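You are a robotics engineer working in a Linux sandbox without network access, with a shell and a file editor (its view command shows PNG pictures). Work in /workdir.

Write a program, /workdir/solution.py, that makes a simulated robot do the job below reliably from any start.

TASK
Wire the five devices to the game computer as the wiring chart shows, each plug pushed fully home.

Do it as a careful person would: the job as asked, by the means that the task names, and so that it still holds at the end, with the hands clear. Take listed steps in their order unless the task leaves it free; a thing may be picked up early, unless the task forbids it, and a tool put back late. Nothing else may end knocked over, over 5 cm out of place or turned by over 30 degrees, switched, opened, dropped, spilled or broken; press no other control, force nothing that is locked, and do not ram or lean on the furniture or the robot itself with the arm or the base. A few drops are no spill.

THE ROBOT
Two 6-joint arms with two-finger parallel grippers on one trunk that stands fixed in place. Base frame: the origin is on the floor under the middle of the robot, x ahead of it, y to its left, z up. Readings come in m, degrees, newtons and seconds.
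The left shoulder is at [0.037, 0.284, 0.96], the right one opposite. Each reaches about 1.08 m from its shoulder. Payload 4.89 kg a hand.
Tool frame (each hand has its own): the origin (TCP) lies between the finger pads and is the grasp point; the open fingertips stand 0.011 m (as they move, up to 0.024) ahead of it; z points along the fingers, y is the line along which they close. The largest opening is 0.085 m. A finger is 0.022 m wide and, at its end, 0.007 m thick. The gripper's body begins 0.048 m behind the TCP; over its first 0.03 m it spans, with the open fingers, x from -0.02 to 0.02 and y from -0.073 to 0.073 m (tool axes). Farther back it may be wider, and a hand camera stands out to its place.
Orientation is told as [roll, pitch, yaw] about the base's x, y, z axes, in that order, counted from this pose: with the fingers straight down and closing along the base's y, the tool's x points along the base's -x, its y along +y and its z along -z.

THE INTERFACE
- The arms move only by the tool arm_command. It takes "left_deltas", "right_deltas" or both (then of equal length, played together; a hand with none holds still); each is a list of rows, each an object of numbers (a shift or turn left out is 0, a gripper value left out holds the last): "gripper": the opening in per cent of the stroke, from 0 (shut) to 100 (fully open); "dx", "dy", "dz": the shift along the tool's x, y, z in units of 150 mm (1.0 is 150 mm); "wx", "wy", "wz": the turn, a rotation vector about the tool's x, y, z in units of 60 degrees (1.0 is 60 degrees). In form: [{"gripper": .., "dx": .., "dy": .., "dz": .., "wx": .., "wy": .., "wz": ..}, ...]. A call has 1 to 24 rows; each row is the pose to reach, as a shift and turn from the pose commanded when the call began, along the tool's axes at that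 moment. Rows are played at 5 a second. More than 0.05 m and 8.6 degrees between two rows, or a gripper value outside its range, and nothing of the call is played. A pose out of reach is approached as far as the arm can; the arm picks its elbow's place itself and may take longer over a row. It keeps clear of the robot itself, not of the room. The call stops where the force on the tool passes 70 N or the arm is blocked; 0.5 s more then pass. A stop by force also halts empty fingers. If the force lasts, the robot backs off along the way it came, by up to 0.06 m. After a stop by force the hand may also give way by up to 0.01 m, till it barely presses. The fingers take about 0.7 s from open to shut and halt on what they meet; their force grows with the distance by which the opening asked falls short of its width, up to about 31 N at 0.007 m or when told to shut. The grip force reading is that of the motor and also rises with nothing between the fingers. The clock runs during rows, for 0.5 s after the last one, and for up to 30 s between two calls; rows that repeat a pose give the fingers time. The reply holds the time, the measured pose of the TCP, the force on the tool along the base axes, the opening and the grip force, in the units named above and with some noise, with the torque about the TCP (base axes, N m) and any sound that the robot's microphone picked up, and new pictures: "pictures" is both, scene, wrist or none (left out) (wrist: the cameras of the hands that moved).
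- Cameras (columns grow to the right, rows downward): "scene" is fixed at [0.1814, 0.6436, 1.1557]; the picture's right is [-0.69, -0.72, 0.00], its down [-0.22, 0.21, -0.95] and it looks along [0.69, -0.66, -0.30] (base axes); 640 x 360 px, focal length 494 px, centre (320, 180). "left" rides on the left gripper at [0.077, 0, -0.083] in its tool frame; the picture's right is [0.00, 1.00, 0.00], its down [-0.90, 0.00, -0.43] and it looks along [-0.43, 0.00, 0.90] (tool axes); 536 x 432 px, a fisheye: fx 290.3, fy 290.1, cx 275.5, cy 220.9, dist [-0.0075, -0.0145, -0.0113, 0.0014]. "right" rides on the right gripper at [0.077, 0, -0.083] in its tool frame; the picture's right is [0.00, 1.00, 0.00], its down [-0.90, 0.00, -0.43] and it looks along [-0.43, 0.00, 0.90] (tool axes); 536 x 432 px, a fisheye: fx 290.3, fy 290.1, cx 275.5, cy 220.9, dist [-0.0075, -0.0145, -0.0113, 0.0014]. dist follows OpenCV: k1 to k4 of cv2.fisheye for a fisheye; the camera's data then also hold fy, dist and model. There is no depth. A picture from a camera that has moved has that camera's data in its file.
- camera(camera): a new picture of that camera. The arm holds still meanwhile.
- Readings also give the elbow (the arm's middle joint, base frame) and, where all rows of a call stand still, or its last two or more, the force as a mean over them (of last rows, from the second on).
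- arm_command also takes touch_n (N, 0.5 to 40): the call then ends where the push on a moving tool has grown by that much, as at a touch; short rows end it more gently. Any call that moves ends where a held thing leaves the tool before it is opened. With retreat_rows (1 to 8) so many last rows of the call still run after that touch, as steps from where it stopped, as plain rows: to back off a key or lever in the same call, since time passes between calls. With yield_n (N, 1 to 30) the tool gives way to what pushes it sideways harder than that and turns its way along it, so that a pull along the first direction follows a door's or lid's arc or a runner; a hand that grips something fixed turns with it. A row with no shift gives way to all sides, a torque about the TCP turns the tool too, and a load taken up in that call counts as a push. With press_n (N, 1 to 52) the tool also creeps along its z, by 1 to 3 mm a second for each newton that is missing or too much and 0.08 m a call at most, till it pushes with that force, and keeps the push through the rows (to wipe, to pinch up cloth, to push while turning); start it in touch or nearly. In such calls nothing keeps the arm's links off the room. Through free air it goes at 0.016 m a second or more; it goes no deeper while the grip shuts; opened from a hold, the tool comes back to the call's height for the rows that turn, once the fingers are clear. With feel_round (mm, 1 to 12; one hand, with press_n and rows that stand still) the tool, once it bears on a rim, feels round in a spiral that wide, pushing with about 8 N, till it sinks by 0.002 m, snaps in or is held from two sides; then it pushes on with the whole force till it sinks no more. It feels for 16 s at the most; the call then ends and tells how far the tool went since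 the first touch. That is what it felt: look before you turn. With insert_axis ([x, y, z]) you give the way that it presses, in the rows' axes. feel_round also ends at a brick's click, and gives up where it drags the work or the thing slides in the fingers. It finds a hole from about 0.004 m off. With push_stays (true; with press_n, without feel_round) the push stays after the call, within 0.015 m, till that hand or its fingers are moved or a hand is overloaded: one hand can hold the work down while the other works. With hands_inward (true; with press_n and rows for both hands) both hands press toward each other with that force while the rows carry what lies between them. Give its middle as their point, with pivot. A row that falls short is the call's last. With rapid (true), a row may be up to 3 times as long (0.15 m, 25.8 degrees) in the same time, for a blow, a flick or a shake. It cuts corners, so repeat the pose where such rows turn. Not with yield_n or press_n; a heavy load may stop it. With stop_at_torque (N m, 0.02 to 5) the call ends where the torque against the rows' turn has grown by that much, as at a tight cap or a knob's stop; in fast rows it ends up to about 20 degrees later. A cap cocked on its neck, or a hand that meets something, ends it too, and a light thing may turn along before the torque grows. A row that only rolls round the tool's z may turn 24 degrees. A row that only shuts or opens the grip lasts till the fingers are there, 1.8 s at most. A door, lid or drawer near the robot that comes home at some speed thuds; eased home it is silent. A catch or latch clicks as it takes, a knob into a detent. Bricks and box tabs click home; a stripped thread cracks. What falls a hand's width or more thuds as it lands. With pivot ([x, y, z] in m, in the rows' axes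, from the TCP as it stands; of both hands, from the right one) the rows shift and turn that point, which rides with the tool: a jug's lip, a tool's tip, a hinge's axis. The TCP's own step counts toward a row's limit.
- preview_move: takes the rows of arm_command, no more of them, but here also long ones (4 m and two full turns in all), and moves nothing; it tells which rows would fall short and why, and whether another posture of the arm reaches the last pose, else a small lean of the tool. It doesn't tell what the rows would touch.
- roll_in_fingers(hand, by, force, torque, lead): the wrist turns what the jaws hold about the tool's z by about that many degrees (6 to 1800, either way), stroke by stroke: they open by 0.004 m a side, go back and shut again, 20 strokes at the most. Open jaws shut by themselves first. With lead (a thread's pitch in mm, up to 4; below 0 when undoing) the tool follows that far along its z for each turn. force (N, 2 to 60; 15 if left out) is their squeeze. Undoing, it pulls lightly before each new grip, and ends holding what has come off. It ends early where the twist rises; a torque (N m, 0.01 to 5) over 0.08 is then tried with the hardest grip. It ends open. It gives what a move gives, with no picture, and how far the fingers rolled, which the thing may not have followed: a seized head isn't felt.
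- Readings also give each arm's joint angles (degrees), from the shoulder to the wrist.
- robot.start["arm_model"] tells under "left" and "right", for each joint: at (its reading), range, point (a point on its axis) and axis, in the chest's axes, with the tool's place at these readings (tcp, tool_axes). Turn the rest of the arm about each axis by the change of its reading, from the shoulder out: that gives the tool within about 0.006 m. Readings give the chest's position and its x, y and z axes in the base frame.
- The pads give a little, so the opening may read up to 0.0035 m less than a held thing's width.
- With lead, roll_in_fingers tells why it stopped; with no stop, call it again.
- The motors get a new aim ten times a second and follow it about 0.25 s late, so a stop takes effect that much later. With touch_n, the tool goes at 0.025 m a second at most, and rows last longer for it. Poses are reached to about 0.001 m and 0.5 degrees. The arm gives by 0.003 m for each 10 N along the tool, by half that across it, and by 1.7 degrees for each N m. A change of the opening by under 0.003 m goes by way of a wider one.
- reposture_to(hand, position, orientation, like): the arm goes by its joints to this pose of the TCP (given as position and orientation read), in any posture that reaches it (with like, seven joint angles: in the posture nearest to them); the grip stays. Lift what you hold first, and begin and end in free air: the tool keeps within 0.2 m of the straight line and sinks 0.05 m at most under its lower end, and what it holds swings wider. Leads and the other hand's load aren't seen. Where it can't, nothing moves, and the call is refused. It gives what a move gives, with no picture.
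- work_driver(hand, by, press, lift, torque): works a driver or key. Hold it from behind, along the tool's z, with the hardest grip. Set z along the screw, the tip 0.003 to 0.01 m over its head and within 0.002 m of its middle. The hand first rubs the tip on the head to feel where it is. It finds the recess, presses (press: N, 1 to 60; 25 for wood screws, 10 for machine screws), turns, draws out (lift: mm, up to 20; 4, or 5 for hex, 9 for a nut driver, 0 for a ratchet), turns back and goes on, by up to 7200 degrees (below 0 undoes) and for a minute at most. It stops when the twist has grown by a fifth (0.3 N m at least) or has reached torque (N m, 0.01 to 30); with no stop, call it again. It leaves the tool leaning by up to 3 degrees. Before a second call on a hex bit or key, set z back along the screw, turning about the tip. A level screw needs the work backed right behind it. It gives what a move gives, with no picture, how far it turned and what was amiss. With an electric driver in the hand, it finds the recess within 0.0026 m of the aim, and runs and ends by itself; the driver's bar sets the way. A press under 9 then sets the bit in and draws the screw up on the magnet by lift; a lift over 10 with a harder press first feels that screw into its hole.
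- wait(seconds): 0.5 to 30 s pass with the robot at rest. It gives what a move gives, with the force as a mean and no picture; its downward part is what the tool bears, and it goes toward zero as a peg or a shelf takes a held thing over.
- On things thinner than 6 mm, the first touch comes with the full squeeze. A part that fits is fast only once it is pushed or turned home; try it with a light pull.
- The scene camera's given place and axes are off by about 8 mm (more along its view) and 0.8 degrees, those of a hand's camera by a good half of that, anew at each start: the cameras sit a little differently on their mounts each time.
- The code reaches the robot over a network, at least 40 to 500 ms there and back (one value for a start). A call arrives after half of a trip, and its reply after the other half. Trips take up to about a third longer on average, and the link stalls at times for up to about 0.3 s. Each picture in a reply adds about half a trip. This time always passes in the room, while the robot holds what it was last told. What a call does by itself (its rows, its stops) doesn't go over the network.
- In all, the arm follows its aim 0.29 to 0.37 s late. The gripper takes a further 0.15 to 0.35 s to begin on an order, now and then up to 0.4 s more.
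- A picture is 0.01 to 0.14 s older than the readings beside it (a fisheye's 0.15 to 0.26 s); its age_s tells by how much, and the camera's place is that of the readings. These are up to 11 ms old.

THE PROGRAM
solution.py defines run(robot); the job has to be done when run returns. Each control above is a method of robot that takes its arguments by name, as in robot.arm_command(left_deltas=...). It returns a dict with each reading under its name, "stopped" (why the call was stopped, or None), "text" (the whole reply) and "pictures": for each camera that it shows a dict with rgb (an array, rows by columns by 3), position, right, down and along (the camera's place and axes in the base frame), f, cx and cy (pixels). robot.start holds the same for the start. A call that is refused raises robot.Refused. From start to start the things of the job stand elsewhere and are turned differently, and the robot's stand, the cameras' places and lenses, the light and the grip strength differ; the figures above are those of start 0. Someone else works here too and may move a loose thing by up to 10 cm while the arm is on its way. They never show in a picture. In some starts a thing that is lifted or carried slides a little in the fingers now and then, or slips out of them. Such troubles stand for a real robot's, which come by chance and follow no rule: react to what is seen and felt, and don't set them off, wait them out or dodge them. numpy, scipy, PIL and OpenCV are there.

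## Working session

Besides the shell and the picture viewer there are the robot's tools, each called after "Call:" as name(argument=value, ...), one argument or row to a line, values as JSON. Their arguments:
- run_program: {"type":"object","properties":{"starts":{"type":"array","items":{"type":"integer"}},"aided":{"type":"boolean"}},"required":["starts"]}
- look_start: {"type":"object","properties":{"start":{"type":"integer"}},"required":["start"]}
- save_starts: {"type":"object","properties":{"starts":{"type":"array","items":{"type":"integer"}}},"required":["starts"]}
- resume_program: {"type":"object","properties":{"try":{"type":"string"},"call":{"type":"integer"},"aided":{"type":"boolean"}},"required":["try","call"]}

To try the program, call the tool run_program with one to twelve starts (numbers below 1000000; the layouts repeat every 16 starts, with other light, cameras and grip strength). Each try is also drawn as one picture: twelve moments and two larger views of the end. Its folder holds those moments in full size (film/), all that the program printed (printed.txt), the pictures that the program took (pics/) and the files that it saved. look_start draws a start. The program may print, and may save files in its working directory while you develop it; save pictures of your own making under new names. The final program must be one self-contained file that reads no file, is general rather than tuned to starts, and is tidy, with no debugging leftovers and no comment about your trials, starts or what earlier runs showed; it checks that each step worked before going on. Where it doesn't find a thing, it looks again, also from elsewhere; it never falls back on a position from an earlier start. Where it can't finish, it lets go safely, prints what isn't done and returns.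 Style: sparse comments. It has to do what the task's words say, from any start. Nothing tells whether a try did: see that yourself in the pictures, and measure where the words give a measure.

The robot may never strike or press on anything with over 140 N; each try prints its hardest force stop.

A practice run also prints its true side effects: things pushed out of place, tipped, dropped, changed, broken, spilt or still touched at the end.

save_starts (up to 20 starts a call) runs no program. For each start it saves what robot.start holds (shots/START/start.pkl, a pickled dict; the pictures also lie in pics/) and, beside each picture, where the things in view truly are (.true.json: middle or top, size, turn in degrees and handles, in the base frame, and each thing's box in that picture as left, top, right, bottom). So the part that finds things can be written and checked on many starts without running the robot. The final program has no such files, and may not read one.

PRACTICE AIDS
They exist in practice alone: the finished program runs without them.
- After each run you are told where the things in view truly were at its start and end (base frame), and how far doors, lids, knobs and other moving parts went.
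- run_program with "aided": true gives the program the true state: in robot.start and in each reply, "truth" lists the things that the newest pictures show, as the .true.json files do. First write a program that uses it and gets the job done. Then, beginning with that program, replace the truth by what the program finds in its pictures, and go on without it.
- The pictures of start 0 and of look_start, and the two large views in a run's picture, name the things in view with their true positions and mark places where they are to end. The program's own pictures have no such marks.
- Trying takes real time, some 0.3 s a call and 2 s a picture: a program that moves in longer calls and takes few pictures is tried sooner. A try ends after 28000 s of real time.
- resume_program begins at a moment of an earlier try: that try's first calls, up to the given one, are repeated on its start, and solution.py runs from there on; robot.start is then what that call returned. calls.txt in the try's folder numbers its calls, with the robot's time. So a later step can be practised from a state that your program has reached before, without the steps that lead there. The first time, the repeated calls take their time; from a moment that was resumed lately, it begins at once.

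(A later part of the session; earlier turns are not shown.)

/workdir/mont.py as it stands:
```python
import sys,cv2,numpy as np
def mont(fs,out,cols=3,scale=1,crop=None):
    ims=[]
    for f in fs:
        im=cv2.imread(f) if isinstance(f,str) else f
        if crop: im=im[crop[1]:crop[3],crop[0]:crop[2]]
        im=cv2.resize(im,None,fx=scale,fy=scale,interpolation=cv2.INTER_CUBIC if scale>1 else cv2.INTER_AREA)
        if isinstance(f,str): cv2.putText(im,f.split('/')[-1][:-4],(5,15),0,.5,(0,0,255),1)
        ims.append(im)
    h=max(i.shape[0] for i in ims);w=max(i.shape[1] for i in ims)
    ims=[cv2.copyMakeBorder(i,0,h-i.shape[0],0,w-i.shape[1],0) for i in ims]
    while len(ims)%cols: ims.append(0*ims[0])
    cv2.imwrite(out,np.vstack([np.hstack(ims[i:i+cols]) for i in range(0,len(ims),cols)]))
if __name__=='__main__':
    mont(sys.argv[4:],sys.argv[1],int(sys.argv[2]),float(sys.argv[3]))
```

View /workdir/v/a.png

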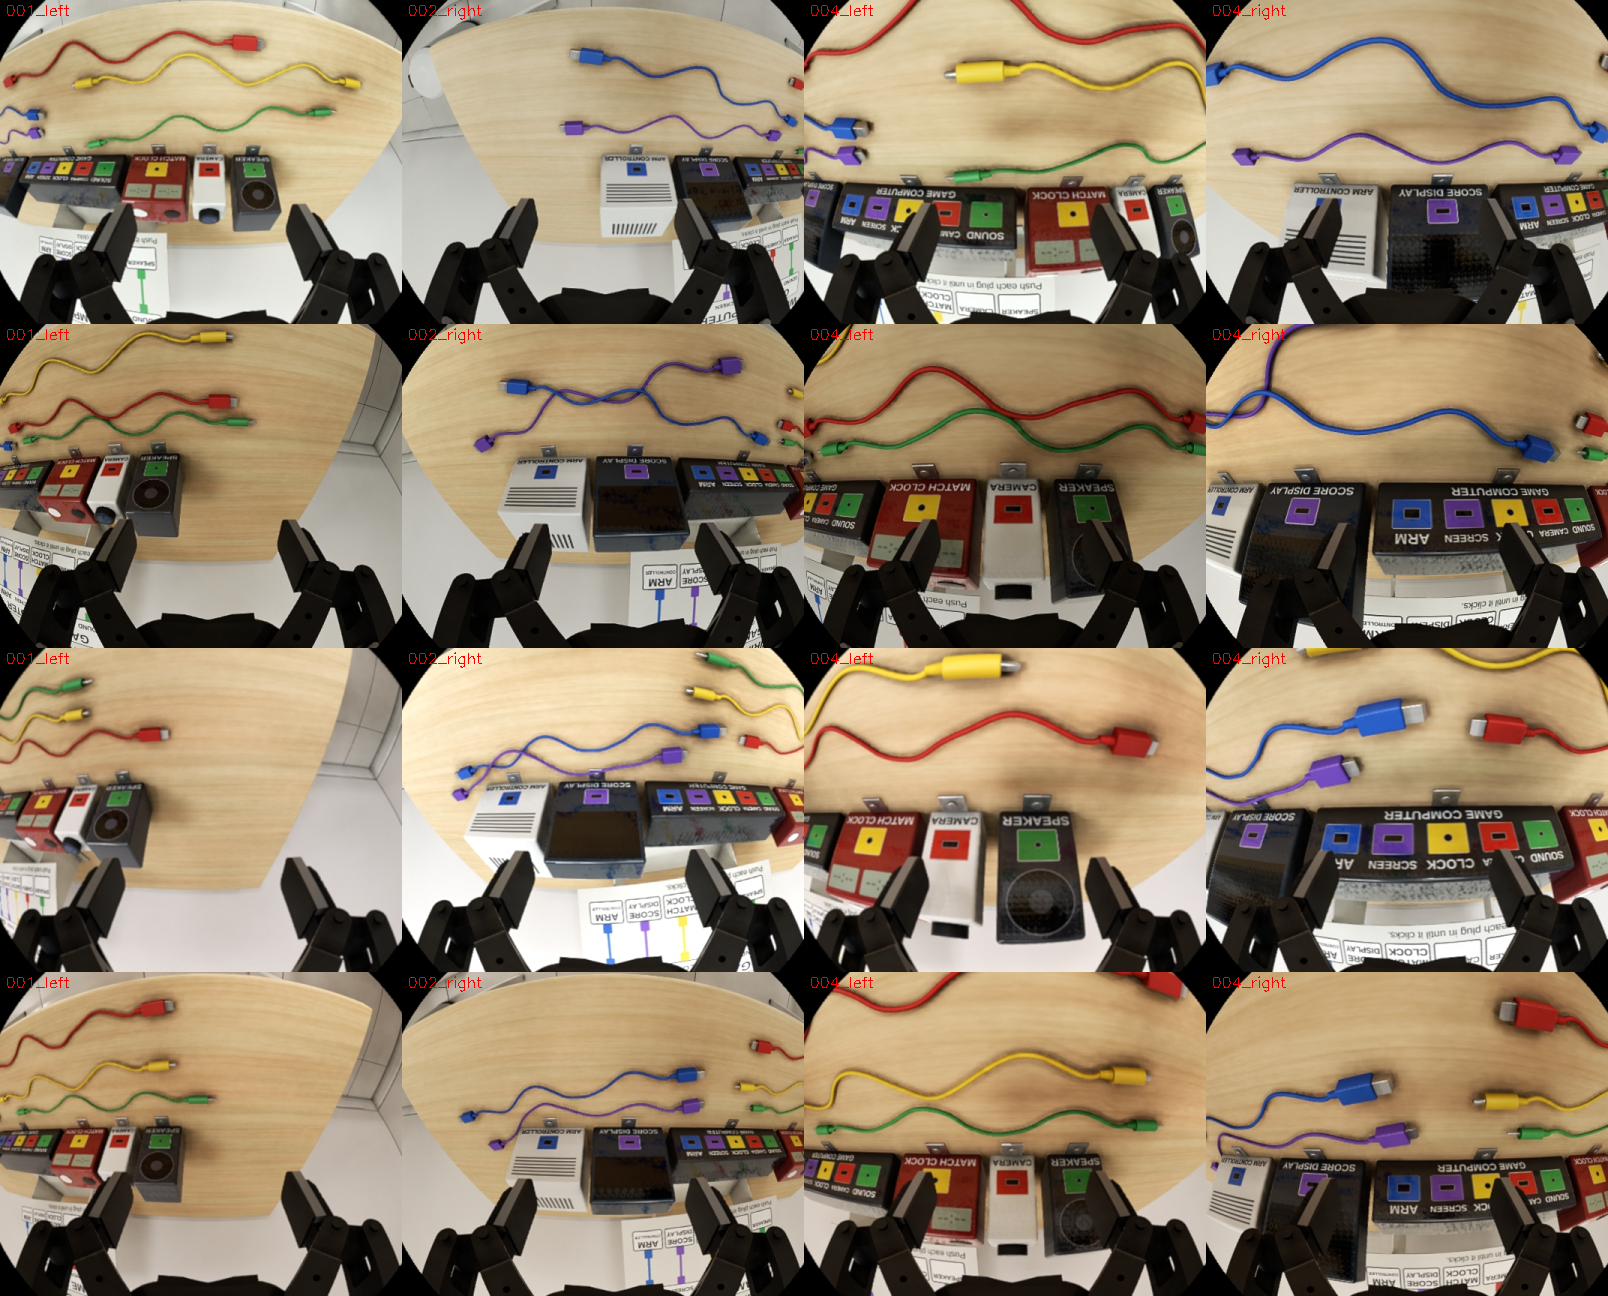

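```bash
cd /workdir; cat > common.py <<'E'
import pickle,cv2,numpy as np,json,glob
def truth(s):
    T={}
    for c in ['scene','left','right']:
        for t in json.load(open(f'shots/{s%16}/pics/000_{c}.true.json'))['things']:
            if 'plug' in t['name']: T[(t['name'].split()[0],tuple(t['centre']))]=t
    return T
def pics(run,first=False):
    out=[]
    for f in sorted(glob.glob(f'runs/{run}/pics/*.png')):
        if 'scene' in f or (not first and '/000_' in f): continue
        p={k:(np.array(v) if isinstance(v,list) else v) for k,v in json.load(open(f[:-3]+'json')).items()}
        p['rgb']=cv2.imread(f)[:,:,::-1].copy(); p['name']=f.split('/')[-1][:-4]
        out.append((p['name'].split('_')[1],p))
    return out
E
cat > t2.py <<'E'
from common import *
def proj(p,X):
    C=np.array([p['right'],p['down'],p['along']]).T
    q=(X-p['position'])@C
    r=np.hypot(q[...,0],q[...,1]);th=np.arctan2(r,q[...,2]);k=p['dist']
    s=th*(1+k[0]*th**2+k[1]*th**4+k[2]*th**6+k[3]*th**8)/np.maximum(r,1e-9)
    return np.stack([p['f']*q[...,0]*s+p['cx'],p['fy']*q[...,1]*s+p['cy']],-1)
for s in [0,1,4,6,9,13]:
  for H in ['left','right']:
    out={};W=[]
    for h,p in pics(f'004_start{s}'):
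        if h!=H: continue
        im=p['rgb'].astype(float)
        w=np.median(im[40:160,100:440].reshape(-1,3),0);W.append(w)
        for (c,x),t in truth(s).items():
            u=proj(p,np.array(x))
            if 40<u[0]<500 and 30<u[1]<260:
                a=im[int(u[1])-8:int(u[1])+9,int(u[0])-8:int(u[0])+9].reshape(-1,3)
                l=np.log(a+4)-np.log(w+4); d=np.linalg.norm(l-l.mean(1,keepdims=True),axis=1)
                out.setdefault(c,[]).append(np.median(a[d>np.percentile(d,80)],0)/w*(200,165,115))
    print(s,H,np.round(np.mean(W,0)),' '.join(f'{c[0]}{np.median(v,0).astype(int)}' for c,v in sorted(out.items())))
E
python3 t2.py
```

```text
0 left [208. 172. 126.] b[ 37  72 142] g[ 73 137  64] p[107  59 139] r[139  22  12] y[184 139  31]
0 right [225. 190. 140.] b[ 36  69 124] g[ 70 107  48] p[83 43 98] r[130  21  11] y[200 160  39]
1 left [208. 188. 145.] b[ 37  70 134] g[ 63 126  58] p[114  69 144] r[190  52  40] y[192 150  36]
1 right [190. 169. 133.] b[ 41  78 141] g[ 69 141  66] p[ 85  47 107] r[172  39  31] y[209 170  36]
4 left [169. 140.  96.] b[ 34  76 167] g[ 56 132  61] p[ 98  61 149] r[180  38  28] y[219 176  39]
4 right [184. 154. 113.] b[ 20  54 126] g[ 59 136  65] p[108  69 157] r[171  33  24] y[198 155  30]
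6 left [217. 185. 140.] b[ 32  64 131] g[ 54 110  51] p[ 89  53 127] r[144  30  22] y[192 151  34]
6 right [214. 188. 149.] b[ 36  78 145] g[ 61 129  62] p[100  61 138] r[174  38  27] y[193 152  35]
9 left [203. 169. 119.] b[ 32  64 135] g[ 62 126  59] p[ 97  57 142] r[169  41  32] y[193 152  35]
9 right [204. 171. 121.] b[ 28  64 133] g[ 64 134  60] p[ 87  47 120] r[163  33  23] y[197 157  39]
13 left [178. 145.  99.] b[ 35  68 140] g[ 43 100  43] p[ 82  47 126] r[131  28  22] y[205 166  38]
13 right [171. 146. 109.] b[ 46  89 169] g[ 49 113  51] p[ 97  59 145] r[160  31  22] y[185 143  26]
```

```bash
cd /workdir; mkdir -p src; cat > src/a_base.py <<'E'
"""Wires five devices to the game computer, colour to colour as the chart shows."""
import itertools
from dataclasses import dataclass

import cv2
import numpy as np
from scipy.optimize import least_squares
from scipy.spatial.transform import Rotation

MM = 0.001
UP = np.array([0.0, 0.0, 1.0])
FINGERS_DOWN = np.diag([-1.0, 1.0, -1.0])
HANDS = ("left", "right")
WOOD = np.array([200.0, 165.0, 115.0])


@dataclass(frozen=True)
class Kind:
    """A lead's colour (with the table top at WOOD) and its sizes in mm."""
    rgb: tuple
    round: bool
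    width: float
    height: float
    body: float
    tip: float
    hole: tuple


KINDS = {
    "green": Kind((62, 128, 59), True, 12.0, 12.0, 28.0, 14.0, (5.0, 5.0)),
    "red": Kind((165, 35, 26), False, 17.0, 11.0, 28.0, 9.0, (14.0, 6.5)),
    "yellow": Kind((198, 157, 35), True, 13.0, 13.0, 28.0, 10.0, (7.5, 7.5)),
    "purple": Kind((97, 57, 138), False, 21.0, 12.0, 28.0, 9.0, (16.0, 6.5)),
    "blue": Kind((35, 70, 140), False, 16.0, 14.0, 28.0, 13.0, (13.5, 11.0)),
}
COLOURS = tuple(KINDS)
BACKGROUND = ((200, 165, 115), (130, 95, 55), (170, 120, 80), (190, 178, 165), (180, 178, 185))


def unit(v):
    return v / np.maximum(np.linalg.norm(v, axis=-1, keepdims=True), 1e-12)


def turn(rotvec):
    return Rotation.from_rotvec(rotvec).as_matrix()


def rotvec(matrix):
    return Rotation.from_matrix(matrix).as_rotvec()


def heading(yaw):
    return np.array([np.cos(yaw), np.sin(yaw), 0.0])


def wrap(angle):
    return (angle + np.pi) % (2 * np.pi) - np.pi


def leaning(yaw, lean):
    """Tool axes with the fingers leant from straight down toward the heading yaw."""
    return turn(UP * yaw) @ turn([0.0, -lean, 0.0]) @ FINGERS_DOWN


class View:
    """A hand camera's picture, with that camera's shared mount correction."""

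    def __init__(self, hand, picture, mount):
        self.hand, self.mount = hand, mount
        self.told_origin = np.array(picture["position"], float)
        u, _, vt = np.linalg.svd(np.array([picture[k] for k in ("right", "down", "along")]).T)
        self.told_axes = u @ vt
        self.focal = np.array([picture["f"], picture.get("fy", picture["f"])])
        self.centre = np.array([picture["cx"], picture["cy"]])
        self.lens = np.array(picture["dist"], float)
        raw = np.asarray(picture["rgb"], np.float32)
        self.rgb = (raw * (WOOD / self.wood_colour(raw))).astype(np.float32)
        self.size = np.array(raw.shape[1::-1])
        palette = unit(np.array([k.rgb for k in KINDS.values()] + list(BACKGROUND), np.float32))
        smooth = cv2.GaussianBlur(self.rgb, (0, 0), 0.6)
        self.labels = np.argmax((smooth + 2.0) @ palette.T, axis=2).astype(np.uint8)
        self.labels[(self.labels >= len(COLOURS)) | (np.ptp(smooth, axis=2) < 18)] = len(COLOURS)

    @staticmethod
    def wood_colour(raw):
        pixels = raw[:260:3, 40:-40:3].reshape(-1, 3) + 1.0
        warm, pale = pixels[:, 0] / pixels[:, 1], pixels[:, 2] / pixels[:, 1]
        wood = pixels[(warm > 1.0) & (warm < 1.45) & (pale > 0.5) & (pale < 0.88) & (pixels[:, 1] > 50)]
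        return np.median(wood, axis=0) if len(wood) > 200 else WOOD

    def frame(self, mount=None):
        mount = self.mount if mount is None else mount
        return self.told_origin + self.told_axes @ mount[:3], self.told_axes @ turn(mount[3:])

    def bend(self, angle):
        return angle * np.polyval(np.r_[self.lens[::-1], 1.0], angle ** 2)

    def project(self, points, mount=None):
        origin, axes = self.frame(mount)
        q = (points - origin) @ axes
        angle = np.minimum(np.arctan2(np.linalg.norm(q[..., :2], axis=-1), q[..., 2]), 1.4)
        return unit(q[..., :2]) * self.bend(angle)[..., None] * self.focal + self.centre

    def rays(self, pixels):
        q = (pixels - self.centre) / self.focal
        angles = np.linspace(0.0, 1.4, 400)
        angle = np.interp(np.linalg.norm(q, axis=-1), self.bend(angles), angles)[..., None]
        return np.concatenate([unit(q) * np.sin(angle), np.cos(angle)], axis=-1) @ self.frame()[1].T

    def onto_plane(self, pixels, point, normal):
        origin, rays = self.frame()[0], self.rays(np.asarray(pixels, float))
        return origin + rays * (((point - origin) @ normal) / (rays @ normal))[..., None]

    def shows(self, pixels, margin=4):
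        inside = np.all((pixels >= margin) & (pixels < self.size - margin), axis=-1)
        return inside & (np.linalg.norm(pixels - self.centre, axis=-1) < self.focal[0] - margin)

    def sample(self, pixels, image=None, mode=cv2.INTER_LINEAR):
        pixels = np.asarray(pixels, np.float32)
        return cv2.remap(self.rgb if image is None else image, pixels[..., 0], pixels[..., 1], mode,
                         borderMode=cv2.BORDER_REPLICATE)

    def mask(self, colour):
        return (self.labels == COLOURS.index(colour)).astype(np.uint8)


E
cat > src/b_sockets.py <<'E'
PLATE = np.array([32.0, 30.0]) * MM
PATCH_STEP = 0.25 * MM


def face_patch(view, centre, yaw, half):
    """The picture laid onto the upright face through centre; rows run up, columns to the left."""
    n = np.round(np.asarray(half) / PATCH_STEP).astype(int)
    ups, lefts = np.mgrid[-n[1]:n[1] + 1, -n[0]:n[0] + 1] * PATCH_STEP
    pixels = view.project(centre + lefts[..., None] * heading(yaw + np.pi / 2) + ups[..., None] * UP)
    return view.sample(pixels, mode=cv2.INTER_CUBIC), view.shows(pixels).all()


def tint(rgb, colour):
    """How much of a colour the pixels hold: greys give 0."""
    grey = unit(np.array(BACKGROUND[3], float))
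    own = np.array(KINDS[colour].rgb, float)
    way = own - grey * (own @ grey)
    return (rgb @ (way / (way @ own))).astype(np.float32)


def find_hole(view, colour, centre, yaw, reach):
    """The pixel of the socket's hole within reach of centre, or None."""
    kind = KINDS[colour]
    half = np.array(kind.hole) * MM / 2
    n = np.round((half + 5 * MM) / PATCH_STEP).astype(int)
    ups, lefts = np.mgrid[-n[1]:n[1] + 1, -n[0]:n[0] + 1] * PATCH_STEP
    outside = np.hypot(ups, lefts) - half[0] if kind.round else np.maximum(abs(lefts) - half[0], abs(ups) - half[1])
    pixel_size = np.linalg.norm(centre - view.frame()[0]) / view.focal[0]
    template = np.clip(outside / PATCH_STEP + 0.5, 0, 1).astype(np.float32)
    template = cv2.GaussianBlur(template, (0, 0), pixel_size / PATCH_STEP)
    patch, whole = face_patch(view, centre, yaw, n * PATCH_STEP + reach)
    if not whole:
        return None
    patch = tint(patch, colour)
    match = cv2.matchTemplate(patch, template, cv2.TM_CCOEFF_NORMED)
    i, j = np.unravel_index(np.argmax(match), match.shape)
    if match[i, j] < 0.88 or not (0 < i < match.shape[0] - 1 and 0 < j < match.shape[1] - 1):
        return None
    if np.median(patch[i:i + template.shape[0], j:j + template.shape[1]][template > 0.8]) < 0.3:
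        return None
    up = (i + peak_offset(*match[i - 1:i + 2, j]) - match.shape[0] // 2) * PATCH_STEP
    left = (j + peak_offset(*match[i, j - 1:j + 2]) - match.shape[1] // 2) * PATCH_STEP
    return view.project(centre + left * heading(yaw + np.pi / 2) + up * UP)


def peak_offset(before, peak, after):
    return 0.5 * (before - after) / min(before - 2 * peak + after, -1e-9)


def plate_candidates(view, height):
    """(colour, place, pixel) of each socket plate in a picture, taking them to be at this height."""
    found = []
    for colour in COLOURS:
        count, parts, stats, middles = cv2.connectedComponentsWithStats(view.mask(colour), connectivity=4)
        for k in range(1, count):
            if stats[k, cv2.CC_STAT_AREA] < 40 or view.rays(middles[k])[2] > -0.2:
                continue
            place = view.onto_plane(middles[k], UP * height, UP)
            outline = view.onto_plane(np.argwhere(parts == k)[:, ::-1], place, heading(0.0))
            size = np.ptp(outline[:, 1:], axis=0) / PLATE
            if size.min() > 0.6 and size.max() < 1.6:
                pixel = find_hole(view, colour, place, 0.0, 3 * MM)
                if pixel is not None:
                    found.append((colour, view.onto_plane(pixel, UP * height, UP), pixel))
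    return found


E
cat > t3.py <<'E'
from common import *
exec(open('src/a_base.py').read()+open('src/b_sockets.py').read())
import time
ims=[]
for run in ['003_start0']+[f'004_start{s}' for s in [0,1,4,6,9,13]]:
    out={}
    for h,p in pics(run):
        v=View(h,p,np.zeros(6))
        for c,x,u in plate_candidates(v,0.776): out.setdefault(c,[]).append(x)
        if len(ims)<60:
            pal=np.array([k.rgb for k in KINDS.values()]+[(255,255,255)],np.uint8)
            ims.append(pal[v.labels][:,:,::-1].copy())
    print(run)
    for c in out: print('  ',c,' '.join('%.0f,%.0f'%(x[0]*1000,x[1]*1000) for x in sorted(out[c],key=lambda x:x[1])))
from mont import mont
mont([ims[i] for i in (0,2,6,15,23,27,29,33,34,38,39,40)],'v/a.png',4,.75)
E
python3 t3.py
```

```text
003_start0
   green 890,21 889,22 888,23 889,25 896,38 897,38 891,274 887,277 887,277
   red 890,-24 889,-21 896,-10 897,-10 892,199 885,202 888,203 887,203 888,203
   yellow 891,-70 889,-70 890,-69 889,-68 900,-63 898,-61 896,-57 897,-57 902,-50 890,117 889,118 887,120 896,136 898,137 909,144
   purple 897,-269 900,-269 895,-260 900,-257 890,-117 891,-117 897,-109 888,-107 896,-105 895,-105
   blue 898,-399 894,-394 894,-394 899,-161 897,-157 896,-152 895,-152 900,-151 902,-143
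004_start0
   green 887,23 888,24 895,31 896,40 905,43 885,275 883,276 887,276 896,292
   red 891,-25 889,-23 888,-23 895,-16 896,-8 885,203 888,203 885,204 896,216
   yellow 890,-70 889,-69 894,-63 903,-57 896,-55 889,117 886,118 895,128
   purple 899,-265 893,-262 894,-258 889,-115 894,-110 902,-106 895,-103
   blue 894,-394 890,-162 894,-156 901,-155 895,-151
004_start1
   green 889,164 884,174 885,175 886,175 885,428 888,431
   red 886,108 891,110 889,119 883,129 886,129 891,339 885,354 888,357 888,357
   yellow 885,65 891,66 889,75 885,83 882,83 890,257 884,270 886,270 887,271
   purple 889,-125 884,-122 887,-118 883,-114 885,21 890,21 888,30 885,37 882,38 882,38
   blue 888,-255 886,-247 890,-23 884,-23 888,-15 884,-9 882,-7
004_start4
   green 832,24 836,27 837,30 827,35 832,269 828,270 831,277
   red 832,-21 836,-18 838,-18 837,-15 830,-11 826,-7 832,198 828,202 831,207 838,209
   yellow 832,-65 837,-64 836,-64 832,116 827,123 831,124 838,125
   purple 837,-259 834,-256 835,-256 831,-255 831,-110 837,-109 835,-109 836,-106
   blue 836,-391 833,-385 837,-155 831,-154 835,-154 836,-152
004_start6
   green 838,-33 838,-28 837,-24 838,218 842,224 836,226 835,228
   red 838,-81 839,-75 837,-71 835,-71 838,142 843,145 837,152 836,154
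   yellow 839,-129 839,-121 838,-118 836,-117 844,53 839,54 837,64 837,68
   purple 841,-322 838,-317 840,-168 839,-166 836,-164
   blue 840,-452 839,-224 840,-215 840,-213 836,-210
004_start9
   green 883,21 883,23 892,23 891,28 894,29 881,271 881,273 884,275
   red 886,-25 884,-25 893,-24 884,-23 891,-19 882,200 881,201 885,202 892,206
   yellow 884,-71 893,-70 884,-69 891,-65 883,115 885,117 892,120 890,124 893,126
   purple 894,-272 886,-269 892,-265 893,-117 884,-117 894,-113 892,-112
   blue 896,-409 895,-408 893,-401 893,-165 885,-163 895,-161 892,-158
004_start13
   green 842,-38 829,-31 839,-29 828,-29 829,-26 839,222 829,224 839,225 836,226
   red 839,-76 829,-76 828,-75 829,-71 840,147 840,150 829,151 837,153
   yellow 840,-123 828,-120 829,-116 840,60 841,61 838,67 829,68
   purple 842,-325 828,-315 827,-309 828,-308 840,-170 828,-166 828,-165 828,-161
   blue 828,-445 841,-217 828,-211 827,-208 828,-206
```

View /workdir/v/a.png

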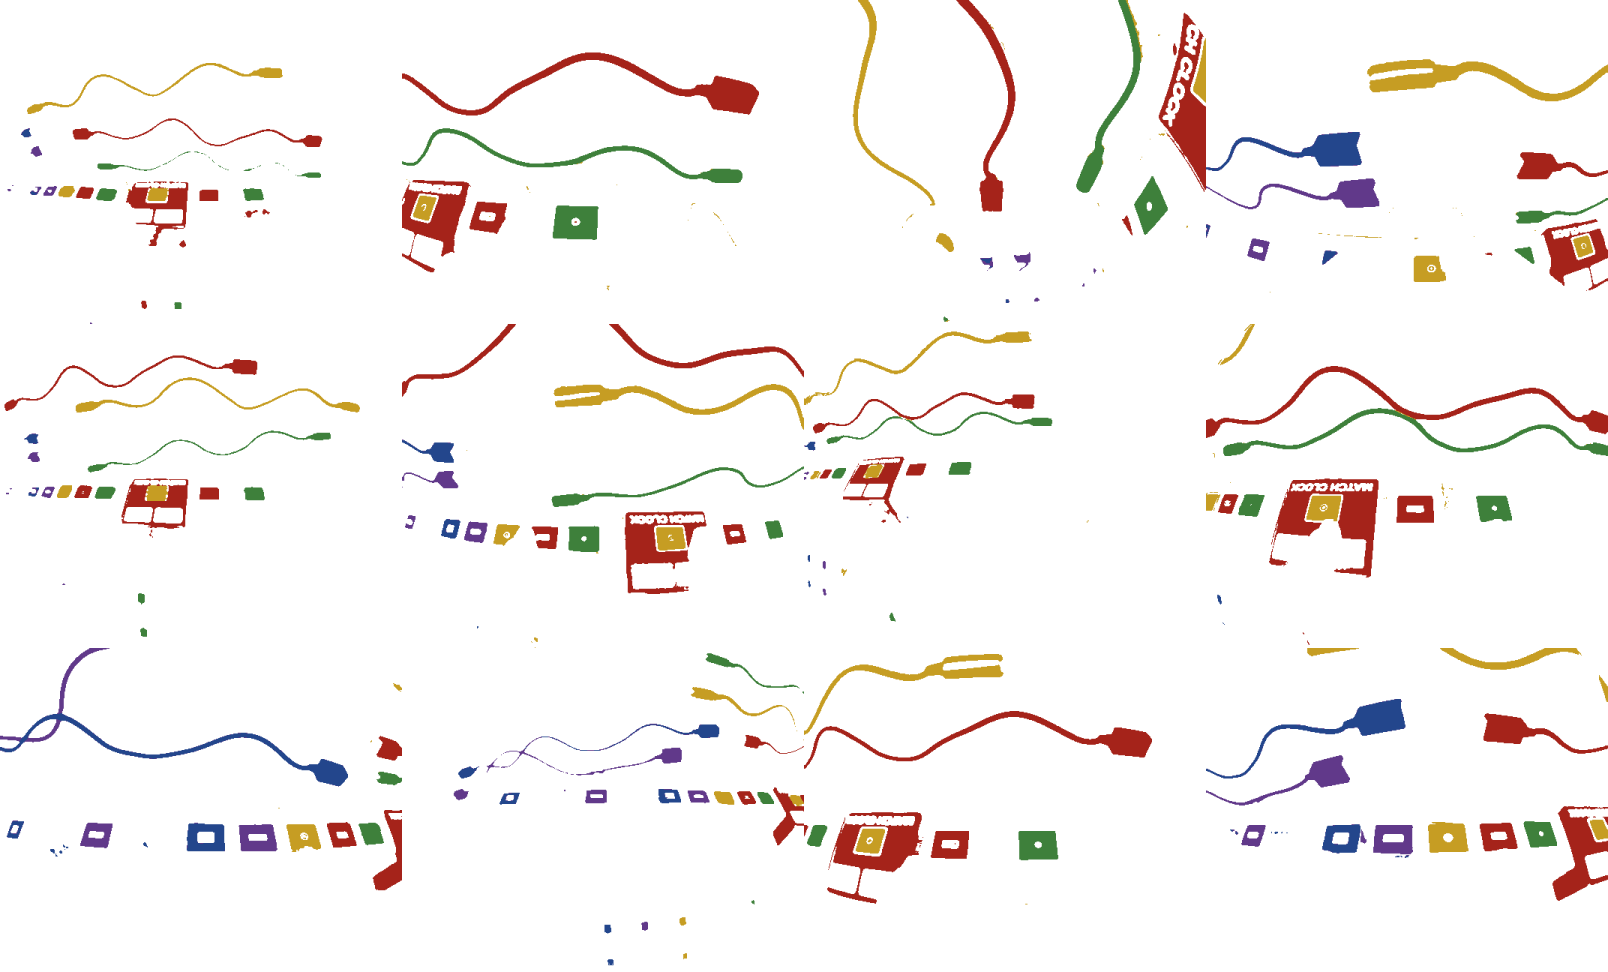

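```bash
cd /workdir; cat >> src/b_sockets.py <<'E'
class Sockets:
    """The ten sockets, adjusted together with the hand cameras' mounts from all sightings."""

    def __init__(self, mounts):
        self.mounts = mounts
        self.places = {}
        self.sightings = []
        self.yaw = 0.0

    def identify(self, views, height):
        """Tells the computer's tight group of five plates from the devices' plates."""
        groups = {colour: [] for colour in COLOURS}
        for view in views:
            for colour, place, pixel in plate_candidates(view, height):
                group = next((g for g in groups[colour] if np.linalg.norm(g[0][0] - place) < 0.06), None)
                if group is None:
                    groups[colour].append(group := [])
                group.append((place, view, pixel))
        if any(len(g) < 2 for g in groups.values()):
            return False
        pairs = [sorted(groups[colour], key=len)[-2:] for colour in COLOURS]
        middles = [[np.median([s[0] for s in group], axis=0) for group in pair] for pair in pairs]
        choice = min(itertools.product((0, 1), repeat=len(COLOURS)),
                     key=lambda c: np.var([m[k] for m, k in zip(middles, c)], axis=0).sum())
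        for colour, pair, middle, k in zip(COLOURS, pairs, middles, choice):
            for end, index in (("computer", k), ("device", 1 - k)):
                self.places[colour, end] = middle[index]
                self.sightings += [(view, (colour, end), pixel) for _, view, pixel in pair[index]]
        self.adjust()
        return True

    def note(self, view, reach=4 * MM, names=None):
        """Adds the holes that a picture shows; returns their names."""
        known = {name for seen, name, _ in self.sightings if seen is view}
        for name in names or self.places:
            offset = self.places[name] - view.frame()[0]
            if name not in known and np.linalg.norm(offset) < 0.4 and unit(offset) @ heading(self.yaw) > 0.45:
                pixel = find_hole(view, name[0], self.places[name], self.yaw, reach)
                if pixel is not None:
                    self.sightings.append((view, name, pixel))
                    known.add(name)
        return known

    def adjust(self):
        names = list(self.places)
        by_view = {}
        for view, name, pixel in self.sightings:
            by_view.setdefault(view, []).append((names.index(name), *pixel))
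        by_view = {view: np.array(rows) for view, rows in by_view.items()}
        scale = np.tile([4 * MM] * 3 + [np.radians(0.5)] * 3, 2)

        def misfit(x):
            mounts = dict(zip(HANDS, x[:12].reshape(2, 6)))
            places = x[12:].reshape(-1, 3)
            errors = [(view.project(places[rows[:, 0].astype(int)], mounts[view.hand]) - rows[:, 1:]).ravel() / 0.4
                      for view, rows in by_view.items()]
            return np.concatenate(errors + [x[:12] / scale, (places[:, 2] - places[:, 2].mean()) / (3 * MM)])

        start = np.concatenate([self.mounts[h] for h in HANDS] + [self.places[n] for n in names])
        x = least_squares(misfit, start, loss="soft_l1", x_scale=MM, max_nfev=25).x
        for hand, mount in zip(HANDS, x[:12].reshape(2, 6)):
            self.mounts[hand][:] = mount
        places = x[12:].reshape(-1, 3)
        self.places = dict(zip(names, places))
        self.yaw = -np.arctan(np.polyfit(places[:, 1], places[:, 0], 1)[0])


E
cat > t4.py <<'E'
from common import *
exec(open('src/a_base.py').read()+open('src/b_sockets.py').read())
import time
def calib(run,verbose=True):
    M={h:np.zeros(6) for h in HANDS}
    V=[View(h,p,M[h]) for h,p in pics(run)]
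    S=Sockets(M); t=time.time()
    assert S.identify(V,0.776)
    for v in V: S.note(v)
    S.adjust()
    if verbose:
        e=np.array([v.project(S.places[n])-u for v,n,u in S.sightings])
        print(run,len(e),'rms',e.std(0).round(2),'yaw %.2f'%np.degrees(S.yaw),'t %.1f'%(time.time()-t),[np.round(m*1000,1).tolist() for m in M.values()])
        print('   ',' '.join(f'{n[0][0]}{n[1][0]} %.1f,%.1f,%.1f'%tuple(x*1000) for n,x in sorted(S.places.items(),key=lambda a:-a[1][1])))
    return V,S
if __name__=='__main__':
    for run in [f'004_start{s}' for s in [0,1,4,6,9,13]]+['003_start0']: V,S=calib(run)
    for v in V:
        print(v.hand,' '.join('%.1f,%.1f'%tuple(v.project(S.places[n])-u) for w,n,u in S.sightings if w is v))
    ims=[]
    for c in COLOURS:
        v,n,u=min([s for s in S.sightings if s[1][0]==c],key=lambda s:np.linalg.norm(S.places[s[1]]-s[0].frame()[0]))
        im=face_patch(v,v.onto_plane(u,S.places[n],heading(0)),0,(.02,.02))[0]; t=tint(im,c); t/=np.percentile(t,70)
        print(c,[np.round((np.flatnonzero(np.diff(l>.5))-79.5)/4,2) for l in (t[80],t[:,80])])
E
python3 t4.py
```

```text
004_start0 39 rms [0.14 0.12] yaw 0.16 t 0.7 [[2.3, 4.7, -0.7, 5.7, 1.6, 6.4], [-2.1, -3.0, 1.3, -3.3, -5.9, -2.7]]
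    gd 887.8,279.1,778.5 rd 888.2,206.3,778.3 yd 888.5,121.0,778.3 gc 888.7,26.2,778.3 rc 888.9,-20.0,778.1 yc 889.0,-66.0,778.1 pc 888.5,-111.7,778.3 bc 888.9,-158.0,778.0 pd 889.0,-263.2,777.6 bd 890.2,-396.9,776.7
004_start1 41 rms [0.05 0.07] yaw 0.10 t 0.8 [[-2.2, 0.8, 4.6, -2.0, 1.9, -5.9], [2.2, -0.9, -7.5, -0.7, 7.7, -4.8]]
    gd 888.0,425.8,775.1 rd 888.2,352.9,775.1 yd 888.3,268.2,775.0 gc 888.5,173.2,774.9 rc 888.7,127.4,774.7 yc 888.7,81.4,774.8 pc 888.9,35.3,774.6 bc 888.9,-10.6,774.5 pd 888.7,-115.8,774.7 bd 889.2,-248.7,774.1
004_start4 39 rms [0.15 0.13] yaw 0.01 t 0.8 [[3.8, 2.1, -1.2, -2.1, -1.2, -2.7], [-4.0, -1.2, 1.3, -0.6, 0.4, -2.9]]
    gd 839.2,278.2,772.4 rd 838.5,205.6,772.9 yd 838.6,121.3,772.9 gc 839.2,26.4,772.4 rc 839.2,-19.6,772.3 yc 839.4,-65.4,772.1 pc 839.3,-111.4,772.2 bc 839.2,-157.5,772.3 pd 838.9,-262.4,772.4 bd 838.8,-395.5,772.3
004_start6 34 rms [0.07 0.08] yaw 0.04 t 0.8 [[1.3, -0.6, 3.2, 1.2, 1.8, 3.5], [-1.2, 1.6, -1.1, 7.7, -2.1, 8.0]]
    gd 832.7,223.6,779.5 rd 833.0,150.9,779.4 yd 833.2,65.9,779.3 gc 833.1,-29.0,779.4 rc 833.2,-75.0,779.4 yc 833.1,-120.9,779.5 pc 833.3,-166.8,779.2 bc 833.0,-212.8,779.5 pd 833.8,-318.1,778.8 bd 833.1,-450.8,779.3
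004_start9 40 rms [0.1  0.11] yaw -0.08 t 1.1 [[1.1, 3.2, 0.6, -0.1, -0.0, 5.2], [-1.1, 0.1, 1.9, 7.7, -0.1, 3.0]]
    gd 888.2,275.2,776.4 rd 887.9,202.2,776.5 yd 887.9,116.9,776.5 gc 887.5,21.7,776.6 rc 887.4,-24.1,776.7 yc 887.2,-70.2,776.8 pc 887.1,-116.0,776.8 bc 886.8,-162.0,777.0 pd 886.7,-267.0,777.2 bd 887.8,-400.0,776.3
004_start13 38 rms [0.11 0.15] yaw -0.01 t 0.8 [[-0.4, 1.1, 2.2, 5.9, -0.8, 7.2], [0.5, 3.0, -0.1, -9.6, -7.3, -0.4]]
    gd 835.3,223.5,778.1 rd 835.2,151.0,778.0 yd 835.3,66.4,777.9 gc 835.8,-28.4,777.4 rc 835.7,-74.3,777.4 yc 835.5,-120.1,777.5 pc 835.3,-165.9,777.5 bc 835.3,-211.7,777.2 pd 835.5,-316.5,777.1 bd 835.0,-449.0,777.5
003_start0 55 rms [0.33 0.32] yaw -0.00 t 2.2 [[-0.9, 2.0, 1.7, 0.5, -0.1, 6.9], [-5.6, -3.4, 2.5, -2.4, -6.3, -3.3]]
    gd 889.9,275.4,776.6 rd 889.9,202.3,776.3 yd 889.3,117.5,776.8 gc 889.2,22.4,776.8 rc 889.4,-23.1,776.8 yc 889.3,-69.4,776.8 pc 889.4,-115.7,776.5 bc 889.4,-161.4,776.7 pd 889.8,-266.6,776.5 bd 889.8,-400.1,776.3
left 0.1,0.1 -0.0,0.1 0.3,-0.1 0.2,-0.1 -0.0,-0.0 0.2,-0.1 -0.2,-0.1
right 0.0,-0.2 0.3,-0.2 0.2,-0.3 -0.2,-0.2 0.1,-0.3 0.3,-0.3 0.4,-0.2 0.1,-0.2
left -0.2,0.6 -0.2,0.1 -0.7,0.5
left -0.1,0.3 0.3,0.2
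left 0.2,-0.0 -0.7,0.1 0.1,0.0 -0.1,-0.2
left -0.3,-0.2 -0.0,0.2 -0.3,0.1 0.1,-0.5
left 
left 0.1,0.1
left 
left 0.4,-1.0 0.1,-1.2
right -0.2,0.1 -0.0,0.0 0.0,-0.1
right -0.5,-0.1 -0.3,0.0 0.0,0.4
right -0.2,-0.3 -0.3,-0.0 -0.4,-0.1 -0.2,-0.1
right 1.0,0.4 0.5,0.5 1.2,0.7
right -0.1,-0.1 0.1,-0.1
right -0.5,0.2 0.3,0.0
right -0.1,0.3 0.1,0.3 -0.0,0.1 -0.1,0.3 -0.3,0.1 0.1,0.3 -0.2,-0.1
green [array([-16.12,  -2.88,   2.88,  16.12]), array([-13.62,  -2.88,   2.88,  13.88])]
red [array([-16.62,  -7.38,   7.12,  16.12]), array([-13.88,  -3.38,   3.62,  14.12])]
yellow [array([-16.62,  -3.88,   3.88,  16.62]), array([-14.12,  -3.88,   3.88,  13.88])]
purple [array([-17.12,  -8.12,   8.38,  15.88]), array([-13.88,  -3.38,   3.38,  14.38])]
blue [array([-17.38,  -7.12,   7.38,  15.88]), array([-14.12,  -5.38,   5.38,  13.88])]
```

```bash
cd /workdir; python3 - <<'E'
s=open('src/a_base.py').read()
s=s.replace("(5.0, 5.0)","(5.7, 5.7)").replace("(14.0, 6.5)","(14.5, 7.0)").replace("(7.5, 7.5)","(7.7, 7.7)").replace("(16.0, 6.5)","(16.5, 6.8)").replace("(13.5, 11.0)","(14.5, 10.7)")
s=s.replace('''        palette = unit(np.array([k.rgb for k in KINDS.values()] + list(BACKGROUND), np.float32))
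        smooth = cv2.GaussianBlur(self.rgb, (0, 0), 0.6)
        self.labels = np.argmax((smooth + 2.0) @ palette.T, axis=2).astype(np.uint8)
        self.labels[(self.labels >= len(COLOURS)) | (np.ptp(smooth, axis=2) < 18)] = len(COLOURS)
''','''        self.labels = classify(cv2.GaussianBlur(self.rgb, (0, 0), 0.6))
''')
s=s.replace('''class View:''','''def classify(rgb):
    """Each pixel's index in COLOURS, or NO_COLOUR."""
    shades = [(k.rgb, i) for i, k in enumerate(KINDS.values())] + [(s, NO_COLOUR) for s in BACKGROUND]
    shades += [(s, COLOURS.index(colour)) for colour, s in PALE_SHADES]
    nearest = np.argmax((rgb + 2.0) @ unit(np.array([s for s, _ in shades], np.float32)).T, axis=-1)
    labels = np.array([i for _, i in shades], np.uint8)[nearest]
    labels[np.ptp(rgb, axis=-1) < 18] = NO_COLOUR
    return labels


class View:''')
s=s.replace('''BACKGROUND = (''','''NO_COLOUR = len(COLOURS)
PALE_SHADES = (("yellow", (215, 180, 72)), ("green", (100, 145, 85)), ("blue", (75, 95, 135)),
               ("purple", (125, 85, 135)))
BACKGROUND = (''')
open('src/a_base.py','w').write(s)
s=open('src/b_sockets.py').read()
s=s.replace("[32.0, 30.0]","[33.0, 28.0]")
open('src/b_sockets.py','w').write(s)
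E
cat > src/c_plugs.py <<'E'
BOOT = 10 * MM
EDGE_RADIUS = 0.8 * MM


def ring(x, radius, count=24):
    angle = np.arange(count) * 2 * np.pi / count
    return np.stack([np.full(count, x), radius * np.cos(angle), radius * np.sin(angle)], axis=1)


def block(x0, x1, width, height, is_round):
    if is_round:
        return np.vstack([ring(x0, width / 2), ring(x1, width / 2)])
    return np.array(list(itertools.product((x0, x1), (-width / 2, width / 2), (-height / 2, height / 2))))


@dataclass
class Plug:
    """A plug's pose: the middle of its body, and axes with x toward the tip and y across its width."""
    colour: str
    middle: np.ndarray
    axes: np.ndarray
    score: float = 0.0

    @property
    def kind(self):
        return KINDS[self.colour]

    @property
    def yaw(self):
        return np.arctan2(self.axes[1, 0], self.axes[0, 0])

    @property
    def tip(self):
        return self.middle + self.axes[:, 0] * (self.kind.body / 2 + self.kind.tip) * MM

    def place(self, points):
        return self.middle + points @ self.axes.T

    def moved(self, step):
        return Plug(self.colour, self.middle + step[:3], turn(step[3:6]) @ self.axes, self.score)

    def body_points(self, inset=0.0):
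        k = self.kind
        half = k.body / 2 * MM - inset
        return block(-half, half, k.width * MM - 2 * inset, k.height * MM - 2 * inset, k.round)

    def boot_points(self):
        rear = -self.kind.body / 2 * MM
        return np.vstack([ring(rear, 3.6 * MM, 8), ring(rear - BOOT, 2.7 * MM, 8)])

    def tip_points(self):
        k = self.kind
        width, height = (np.array(k.hole) - 2.2) * MM
        return block(k.body / 2 * MM, (k.body / 2 + k.tip) * MM, width, height, k.round)

    def hull(self, view, points):
        return cv2.convexHull(view.project(self.place(points)).astype(np.float32))


def silhouette(view, plug, spacing=1.5):
    """Points round the body's outline in plug axes, and their outward normals in the picture."""
    points = plug.body_points(EDGE_RADIUS)
    pixels = view.project(plug.place(points))
    order = cv2.convexHull(pixels.astype(np.float32), returnPoints=False).ravel()
    order = np.append(order, order[0])
    along = np.r_[0.0, np.cumsum(np.linalg.norm(np.diff(pixels[order], axis=0), axis=1))]
    at = np.arange(0.3, along[-1], spacing)
    side = np.searchsorted(along, at) - 1
    share = ((at - along[side]) / (along[side + 1] - along[side]))[:, None]
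    rim = points[order[side]] * (1 - share) + points[order[side + 1]] * share
    normals = unit(pixels[order[side + 1]] - pixels[order[side]])[:, ::-1] * [1, -1]
    outward = np.sum(normals * (view.project(plug.place(rim)) - pixels.mean(axis=0)), axis=1)
    return rim, normals * np.sign(outward)[:, None]


def outline_pixels(view, plug, rim, normals):
    points = plug.place(rim)
    swell = EDGE_RADIUS * view.focal[0] / np.linalg.norm(points - view.frame()[0], axis=1)
    return view.project(points) + normals * swell[:, None]


def colour_edges(view, colour, pixels, normals, reach):
    """How far along each normal the colour ends, and where such an edge was found."""
    step = 0.25
    offsets = np.arange(-reach - 3, reach + 3.01, step)
    profile = view.sample(pixels[:, None] + offsets[None, :, None] * normals[:, None], mode=cv2.INTER_CUBIC)
    own = classify(profile) == COLOURS.index(colour)
    gap, rows = int(2.5 / step), np.arange(len(pixels))
    at = np.arange(gap + 1, len(offsets) - gap - 1)
    ends = own[:, at] & ~own[:, at + 1] & own[:, at - gap // 2] & ~own[:, at + gap]
    rough = at[np.argmin(np.where(ends, abs(offsets[at]), np.inf), axis=1)]
    window = profile[rows[:, None], rough[:, None] + np.arange(-gap, gap + 1)]
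    # Splitting off the background's hue keeps shadows from shifting the edge.
    inner, outer = window[:, :2].mean(axis=1), window[:, -2:].mean(axis=1)
    outer = unit(outer + np.array(BACKGROUND[3]) * 0.1)
    way = unit(inner - outer * np.sum(inner * outer, axis=1, keepdims=True))
    fall = np.maximum(-np.diff(np.einsum("nsc,nc->ns", window, way), axis=1), 0.0) ** 2
    fine = (fall @ (np.arange(-gap, gap) + 0.5)) / np.maximum(fall.sum(axis=1), 1e-9)
    return offsets[rough] + fine * step, ends.any(axis=1) & view.shows(pixels)


def edge_marks(view, plug, reach):
    """Outline points of the plug's body with the edge pixels that the picture has for them."""
    rim, normals = silhouette(view, plug)
    pixels = outline_pixels(view, plug, rim, normals)
    shift, found = colour_edges(view, plug.colour, pixels, normals, reach)
    free = np.ones(len(rim), bool)
    parts = [plug.boot_points()]
    if (view.frame()[0] - plug.middle) @ plug.axes[:, 0] > plug.kind.body / 2 * MM:
        parts.append(plug.tip_points())
    for part in parts:
        hull = plug.hull(view, part)
        free &= np.array([cv2.pointPolygonTest(hull, tuple(p), True) < -1.5 for p in pixels.tolist()])
    keep = free & found
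    return rim[keep], normals[keep], (pixels + normals * shift[:, None])[keep], max(free.sum(), 1)


def fit_plug(views, plug, prior, reaches=(7, 5, 3, 2, 2)):
    """Fits the plug's outline to the pictures; prior(plug) gives what else is expected, in sigmas."""
    for reach in reaches:
        marks = [(view, *edge_marks(view, plug, reach)) for view in views]
        if sum(len(m[1]) for m in marks) < 8:
            return Plug(plug.colour, plug.middle, plug.axes, 0.0)

        def gaps(trial):
            return np.concatenate([np.sum((outline_pixels(view, trial, rim, normals) - edge) * normals, axis=1)
                                   for view, rim, normals, edge, _ in marks])

        def misfit(step):
            trial = plug.moved(step)
            width = 0.25 * reach
            gap = gaps(trial)
            return np.concatenate([gap / np.sqrt(1 + (gap / width) ** 2), prior(trial)])

        plug = plug.moved(least_squares(misfit, np.zeros(6), x_scale=[MM] * 3 + [0.05] * 3, max_nfev=6).x)
    plug.score = np.sum(abs(gaps(plug)) < 1.0) / sum(m[-1] for m in marks)
    return plug


def rest_height(plug):
    """How high the body's middle is when it rests on a flat top with these axes."""
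    return -(plug.body_points() @ plug.axes[2]).min()


def lying_prior(table, start, firmness=1.0):
    def prior(plug):
        spin = rotvec(plug.axes @ start.axes.T) @ start.axes[:, 0]
        return firmness * np.array([(plug.middle[2] - rest_height(plug) - table) / (0.7 * MM),
                                    plug.axes[2, 0] / np.radians(1.5), spin / np.radians(2.0)])
    return prior


def lying_plug(colour, middle, yaw, roll, table):
    plug = Plug(colour, np.array(middle, float), turn(UP * yaw) @ turn([roll, 0.0, 0.0]))
    plug.middle[2] = table + rest_height(plug)
    return plug


E
cat > t5.py <<'E'
from t4 import *
exec(open('src/c_plugs.py').read())
import dataclasses
from mont import mont
def draw(v,pl,scale=5,r=55):
    c=v.project(pl.middle); x0,y0=int(c[0])-r,int(c[1])-r
    im=cv2.getRectSubPix(np.clip(v.rgb,0,255).astype(np.uint8)[:,:,::-1].copy(),(2*r+1,2*r+1),(x0+r,y0+r))
    im=cv2.resize(im,None,fx=scale,fy=scale,interpolation=cv2.INTER_CUBIC)
    f=lambda u:np.round((np.asarray(u).reshape(-1,2)-(x0,y0)+.5)*scale-.5).astype(np.int32)
    rim,n=silhouette(v,pl); 
    for u in f(outline_pixels(v,pl,rim,n)): cv2.circle(im,tuple(u.tolist()),1,(255,255,255),-1)
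    for u in f(edge_marks(v,pl,2)[2]): cv2.circle(im,tuple(u.tolist()),1,(0,0,0),-1)
    for P in (pl.boot_points(),pl.tip_points()): cv2.polylines(im,[f(pl.hull(v,P))],True,(255,255,0),1)
    cv2.putText(im,'%.2f'%pl.score,(3,14),0,.5,(255,255,255),1)
    return im
if __name__=='__main__':
  R={c:[] for c in COLOURS}; ims={}
  for run,s in [('003_start0',0)]+[(f'004_start{s}',s) for s in [1,4,6,9,13]]:
    V,S=calib(run,False); table=np.mean([x[2] for x in S.places.values()])-0.0365
    for (c,x),t in truth(s).items():
        yaw=np.radians(t['yaw']+90)
        for v in V:
            p0=lying_plug(c,np.array(x)+heading(yaw)*(10-KINDS[c].tip)/2*MM,yaw,0,table)
            u=v.project(p0.middle); d=np.linalg.norm(p0.middle-v.frame()[0])
            if d>0.2 or not v.shows(u,50) or u[1]>280: continue
            p=fit_plug([v],p0,lying_prior(table,p0,3),(12,7,5,3,2,2))
            rim,n,e,_=edge_marks(v,p,2)
            g=np.sum((e-outline_pixels(v,p,rim,n))*n,1)*d/290*1000
            ax=unit(v.project(p.tip)-u); k=abs(n@ax)
            if p.score>.5: R[c].append((2*np.median(g[k>.8]),2*np.median(g[k<.3]),p.score))
            if run=='003_start0' and (c not in ims or d<ims[c][0]) and abs(unit(p0.middle-v.frame()[0])@heading(yaw))<.35: ims[c]=(d,draw(v,p,4,62))
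  for c in R: print(c,len(R[c]),'dL,dW,score',np.nanmedian(R[c],0).round(2),np.nanstd(R[c],0).round(2))
  mont([a[1] for a in ims.values()],'v/a.png',3)
E
python3 t5.py 2>&1 | tail
```

```text
green 6 dL,dW,score [-0.03 -0.14  1.  ] [0.11 0.11 0.02]
red 12 dL,dW,score [-0.17 -0.59  0.72] [0.11 0.19 0.1 ]
yellow 7 dL,dW,score [ 0.03 -0.12  0.98] [0.08 0.15 0.02]
purple 7 dL,dW,score [-0.32 -0.45  0.71] [0.14 0.25 0.13]
blue 7 dL,dW,score [-0.19 -0.73  0.57] [0.17 0.17 0.13]
```

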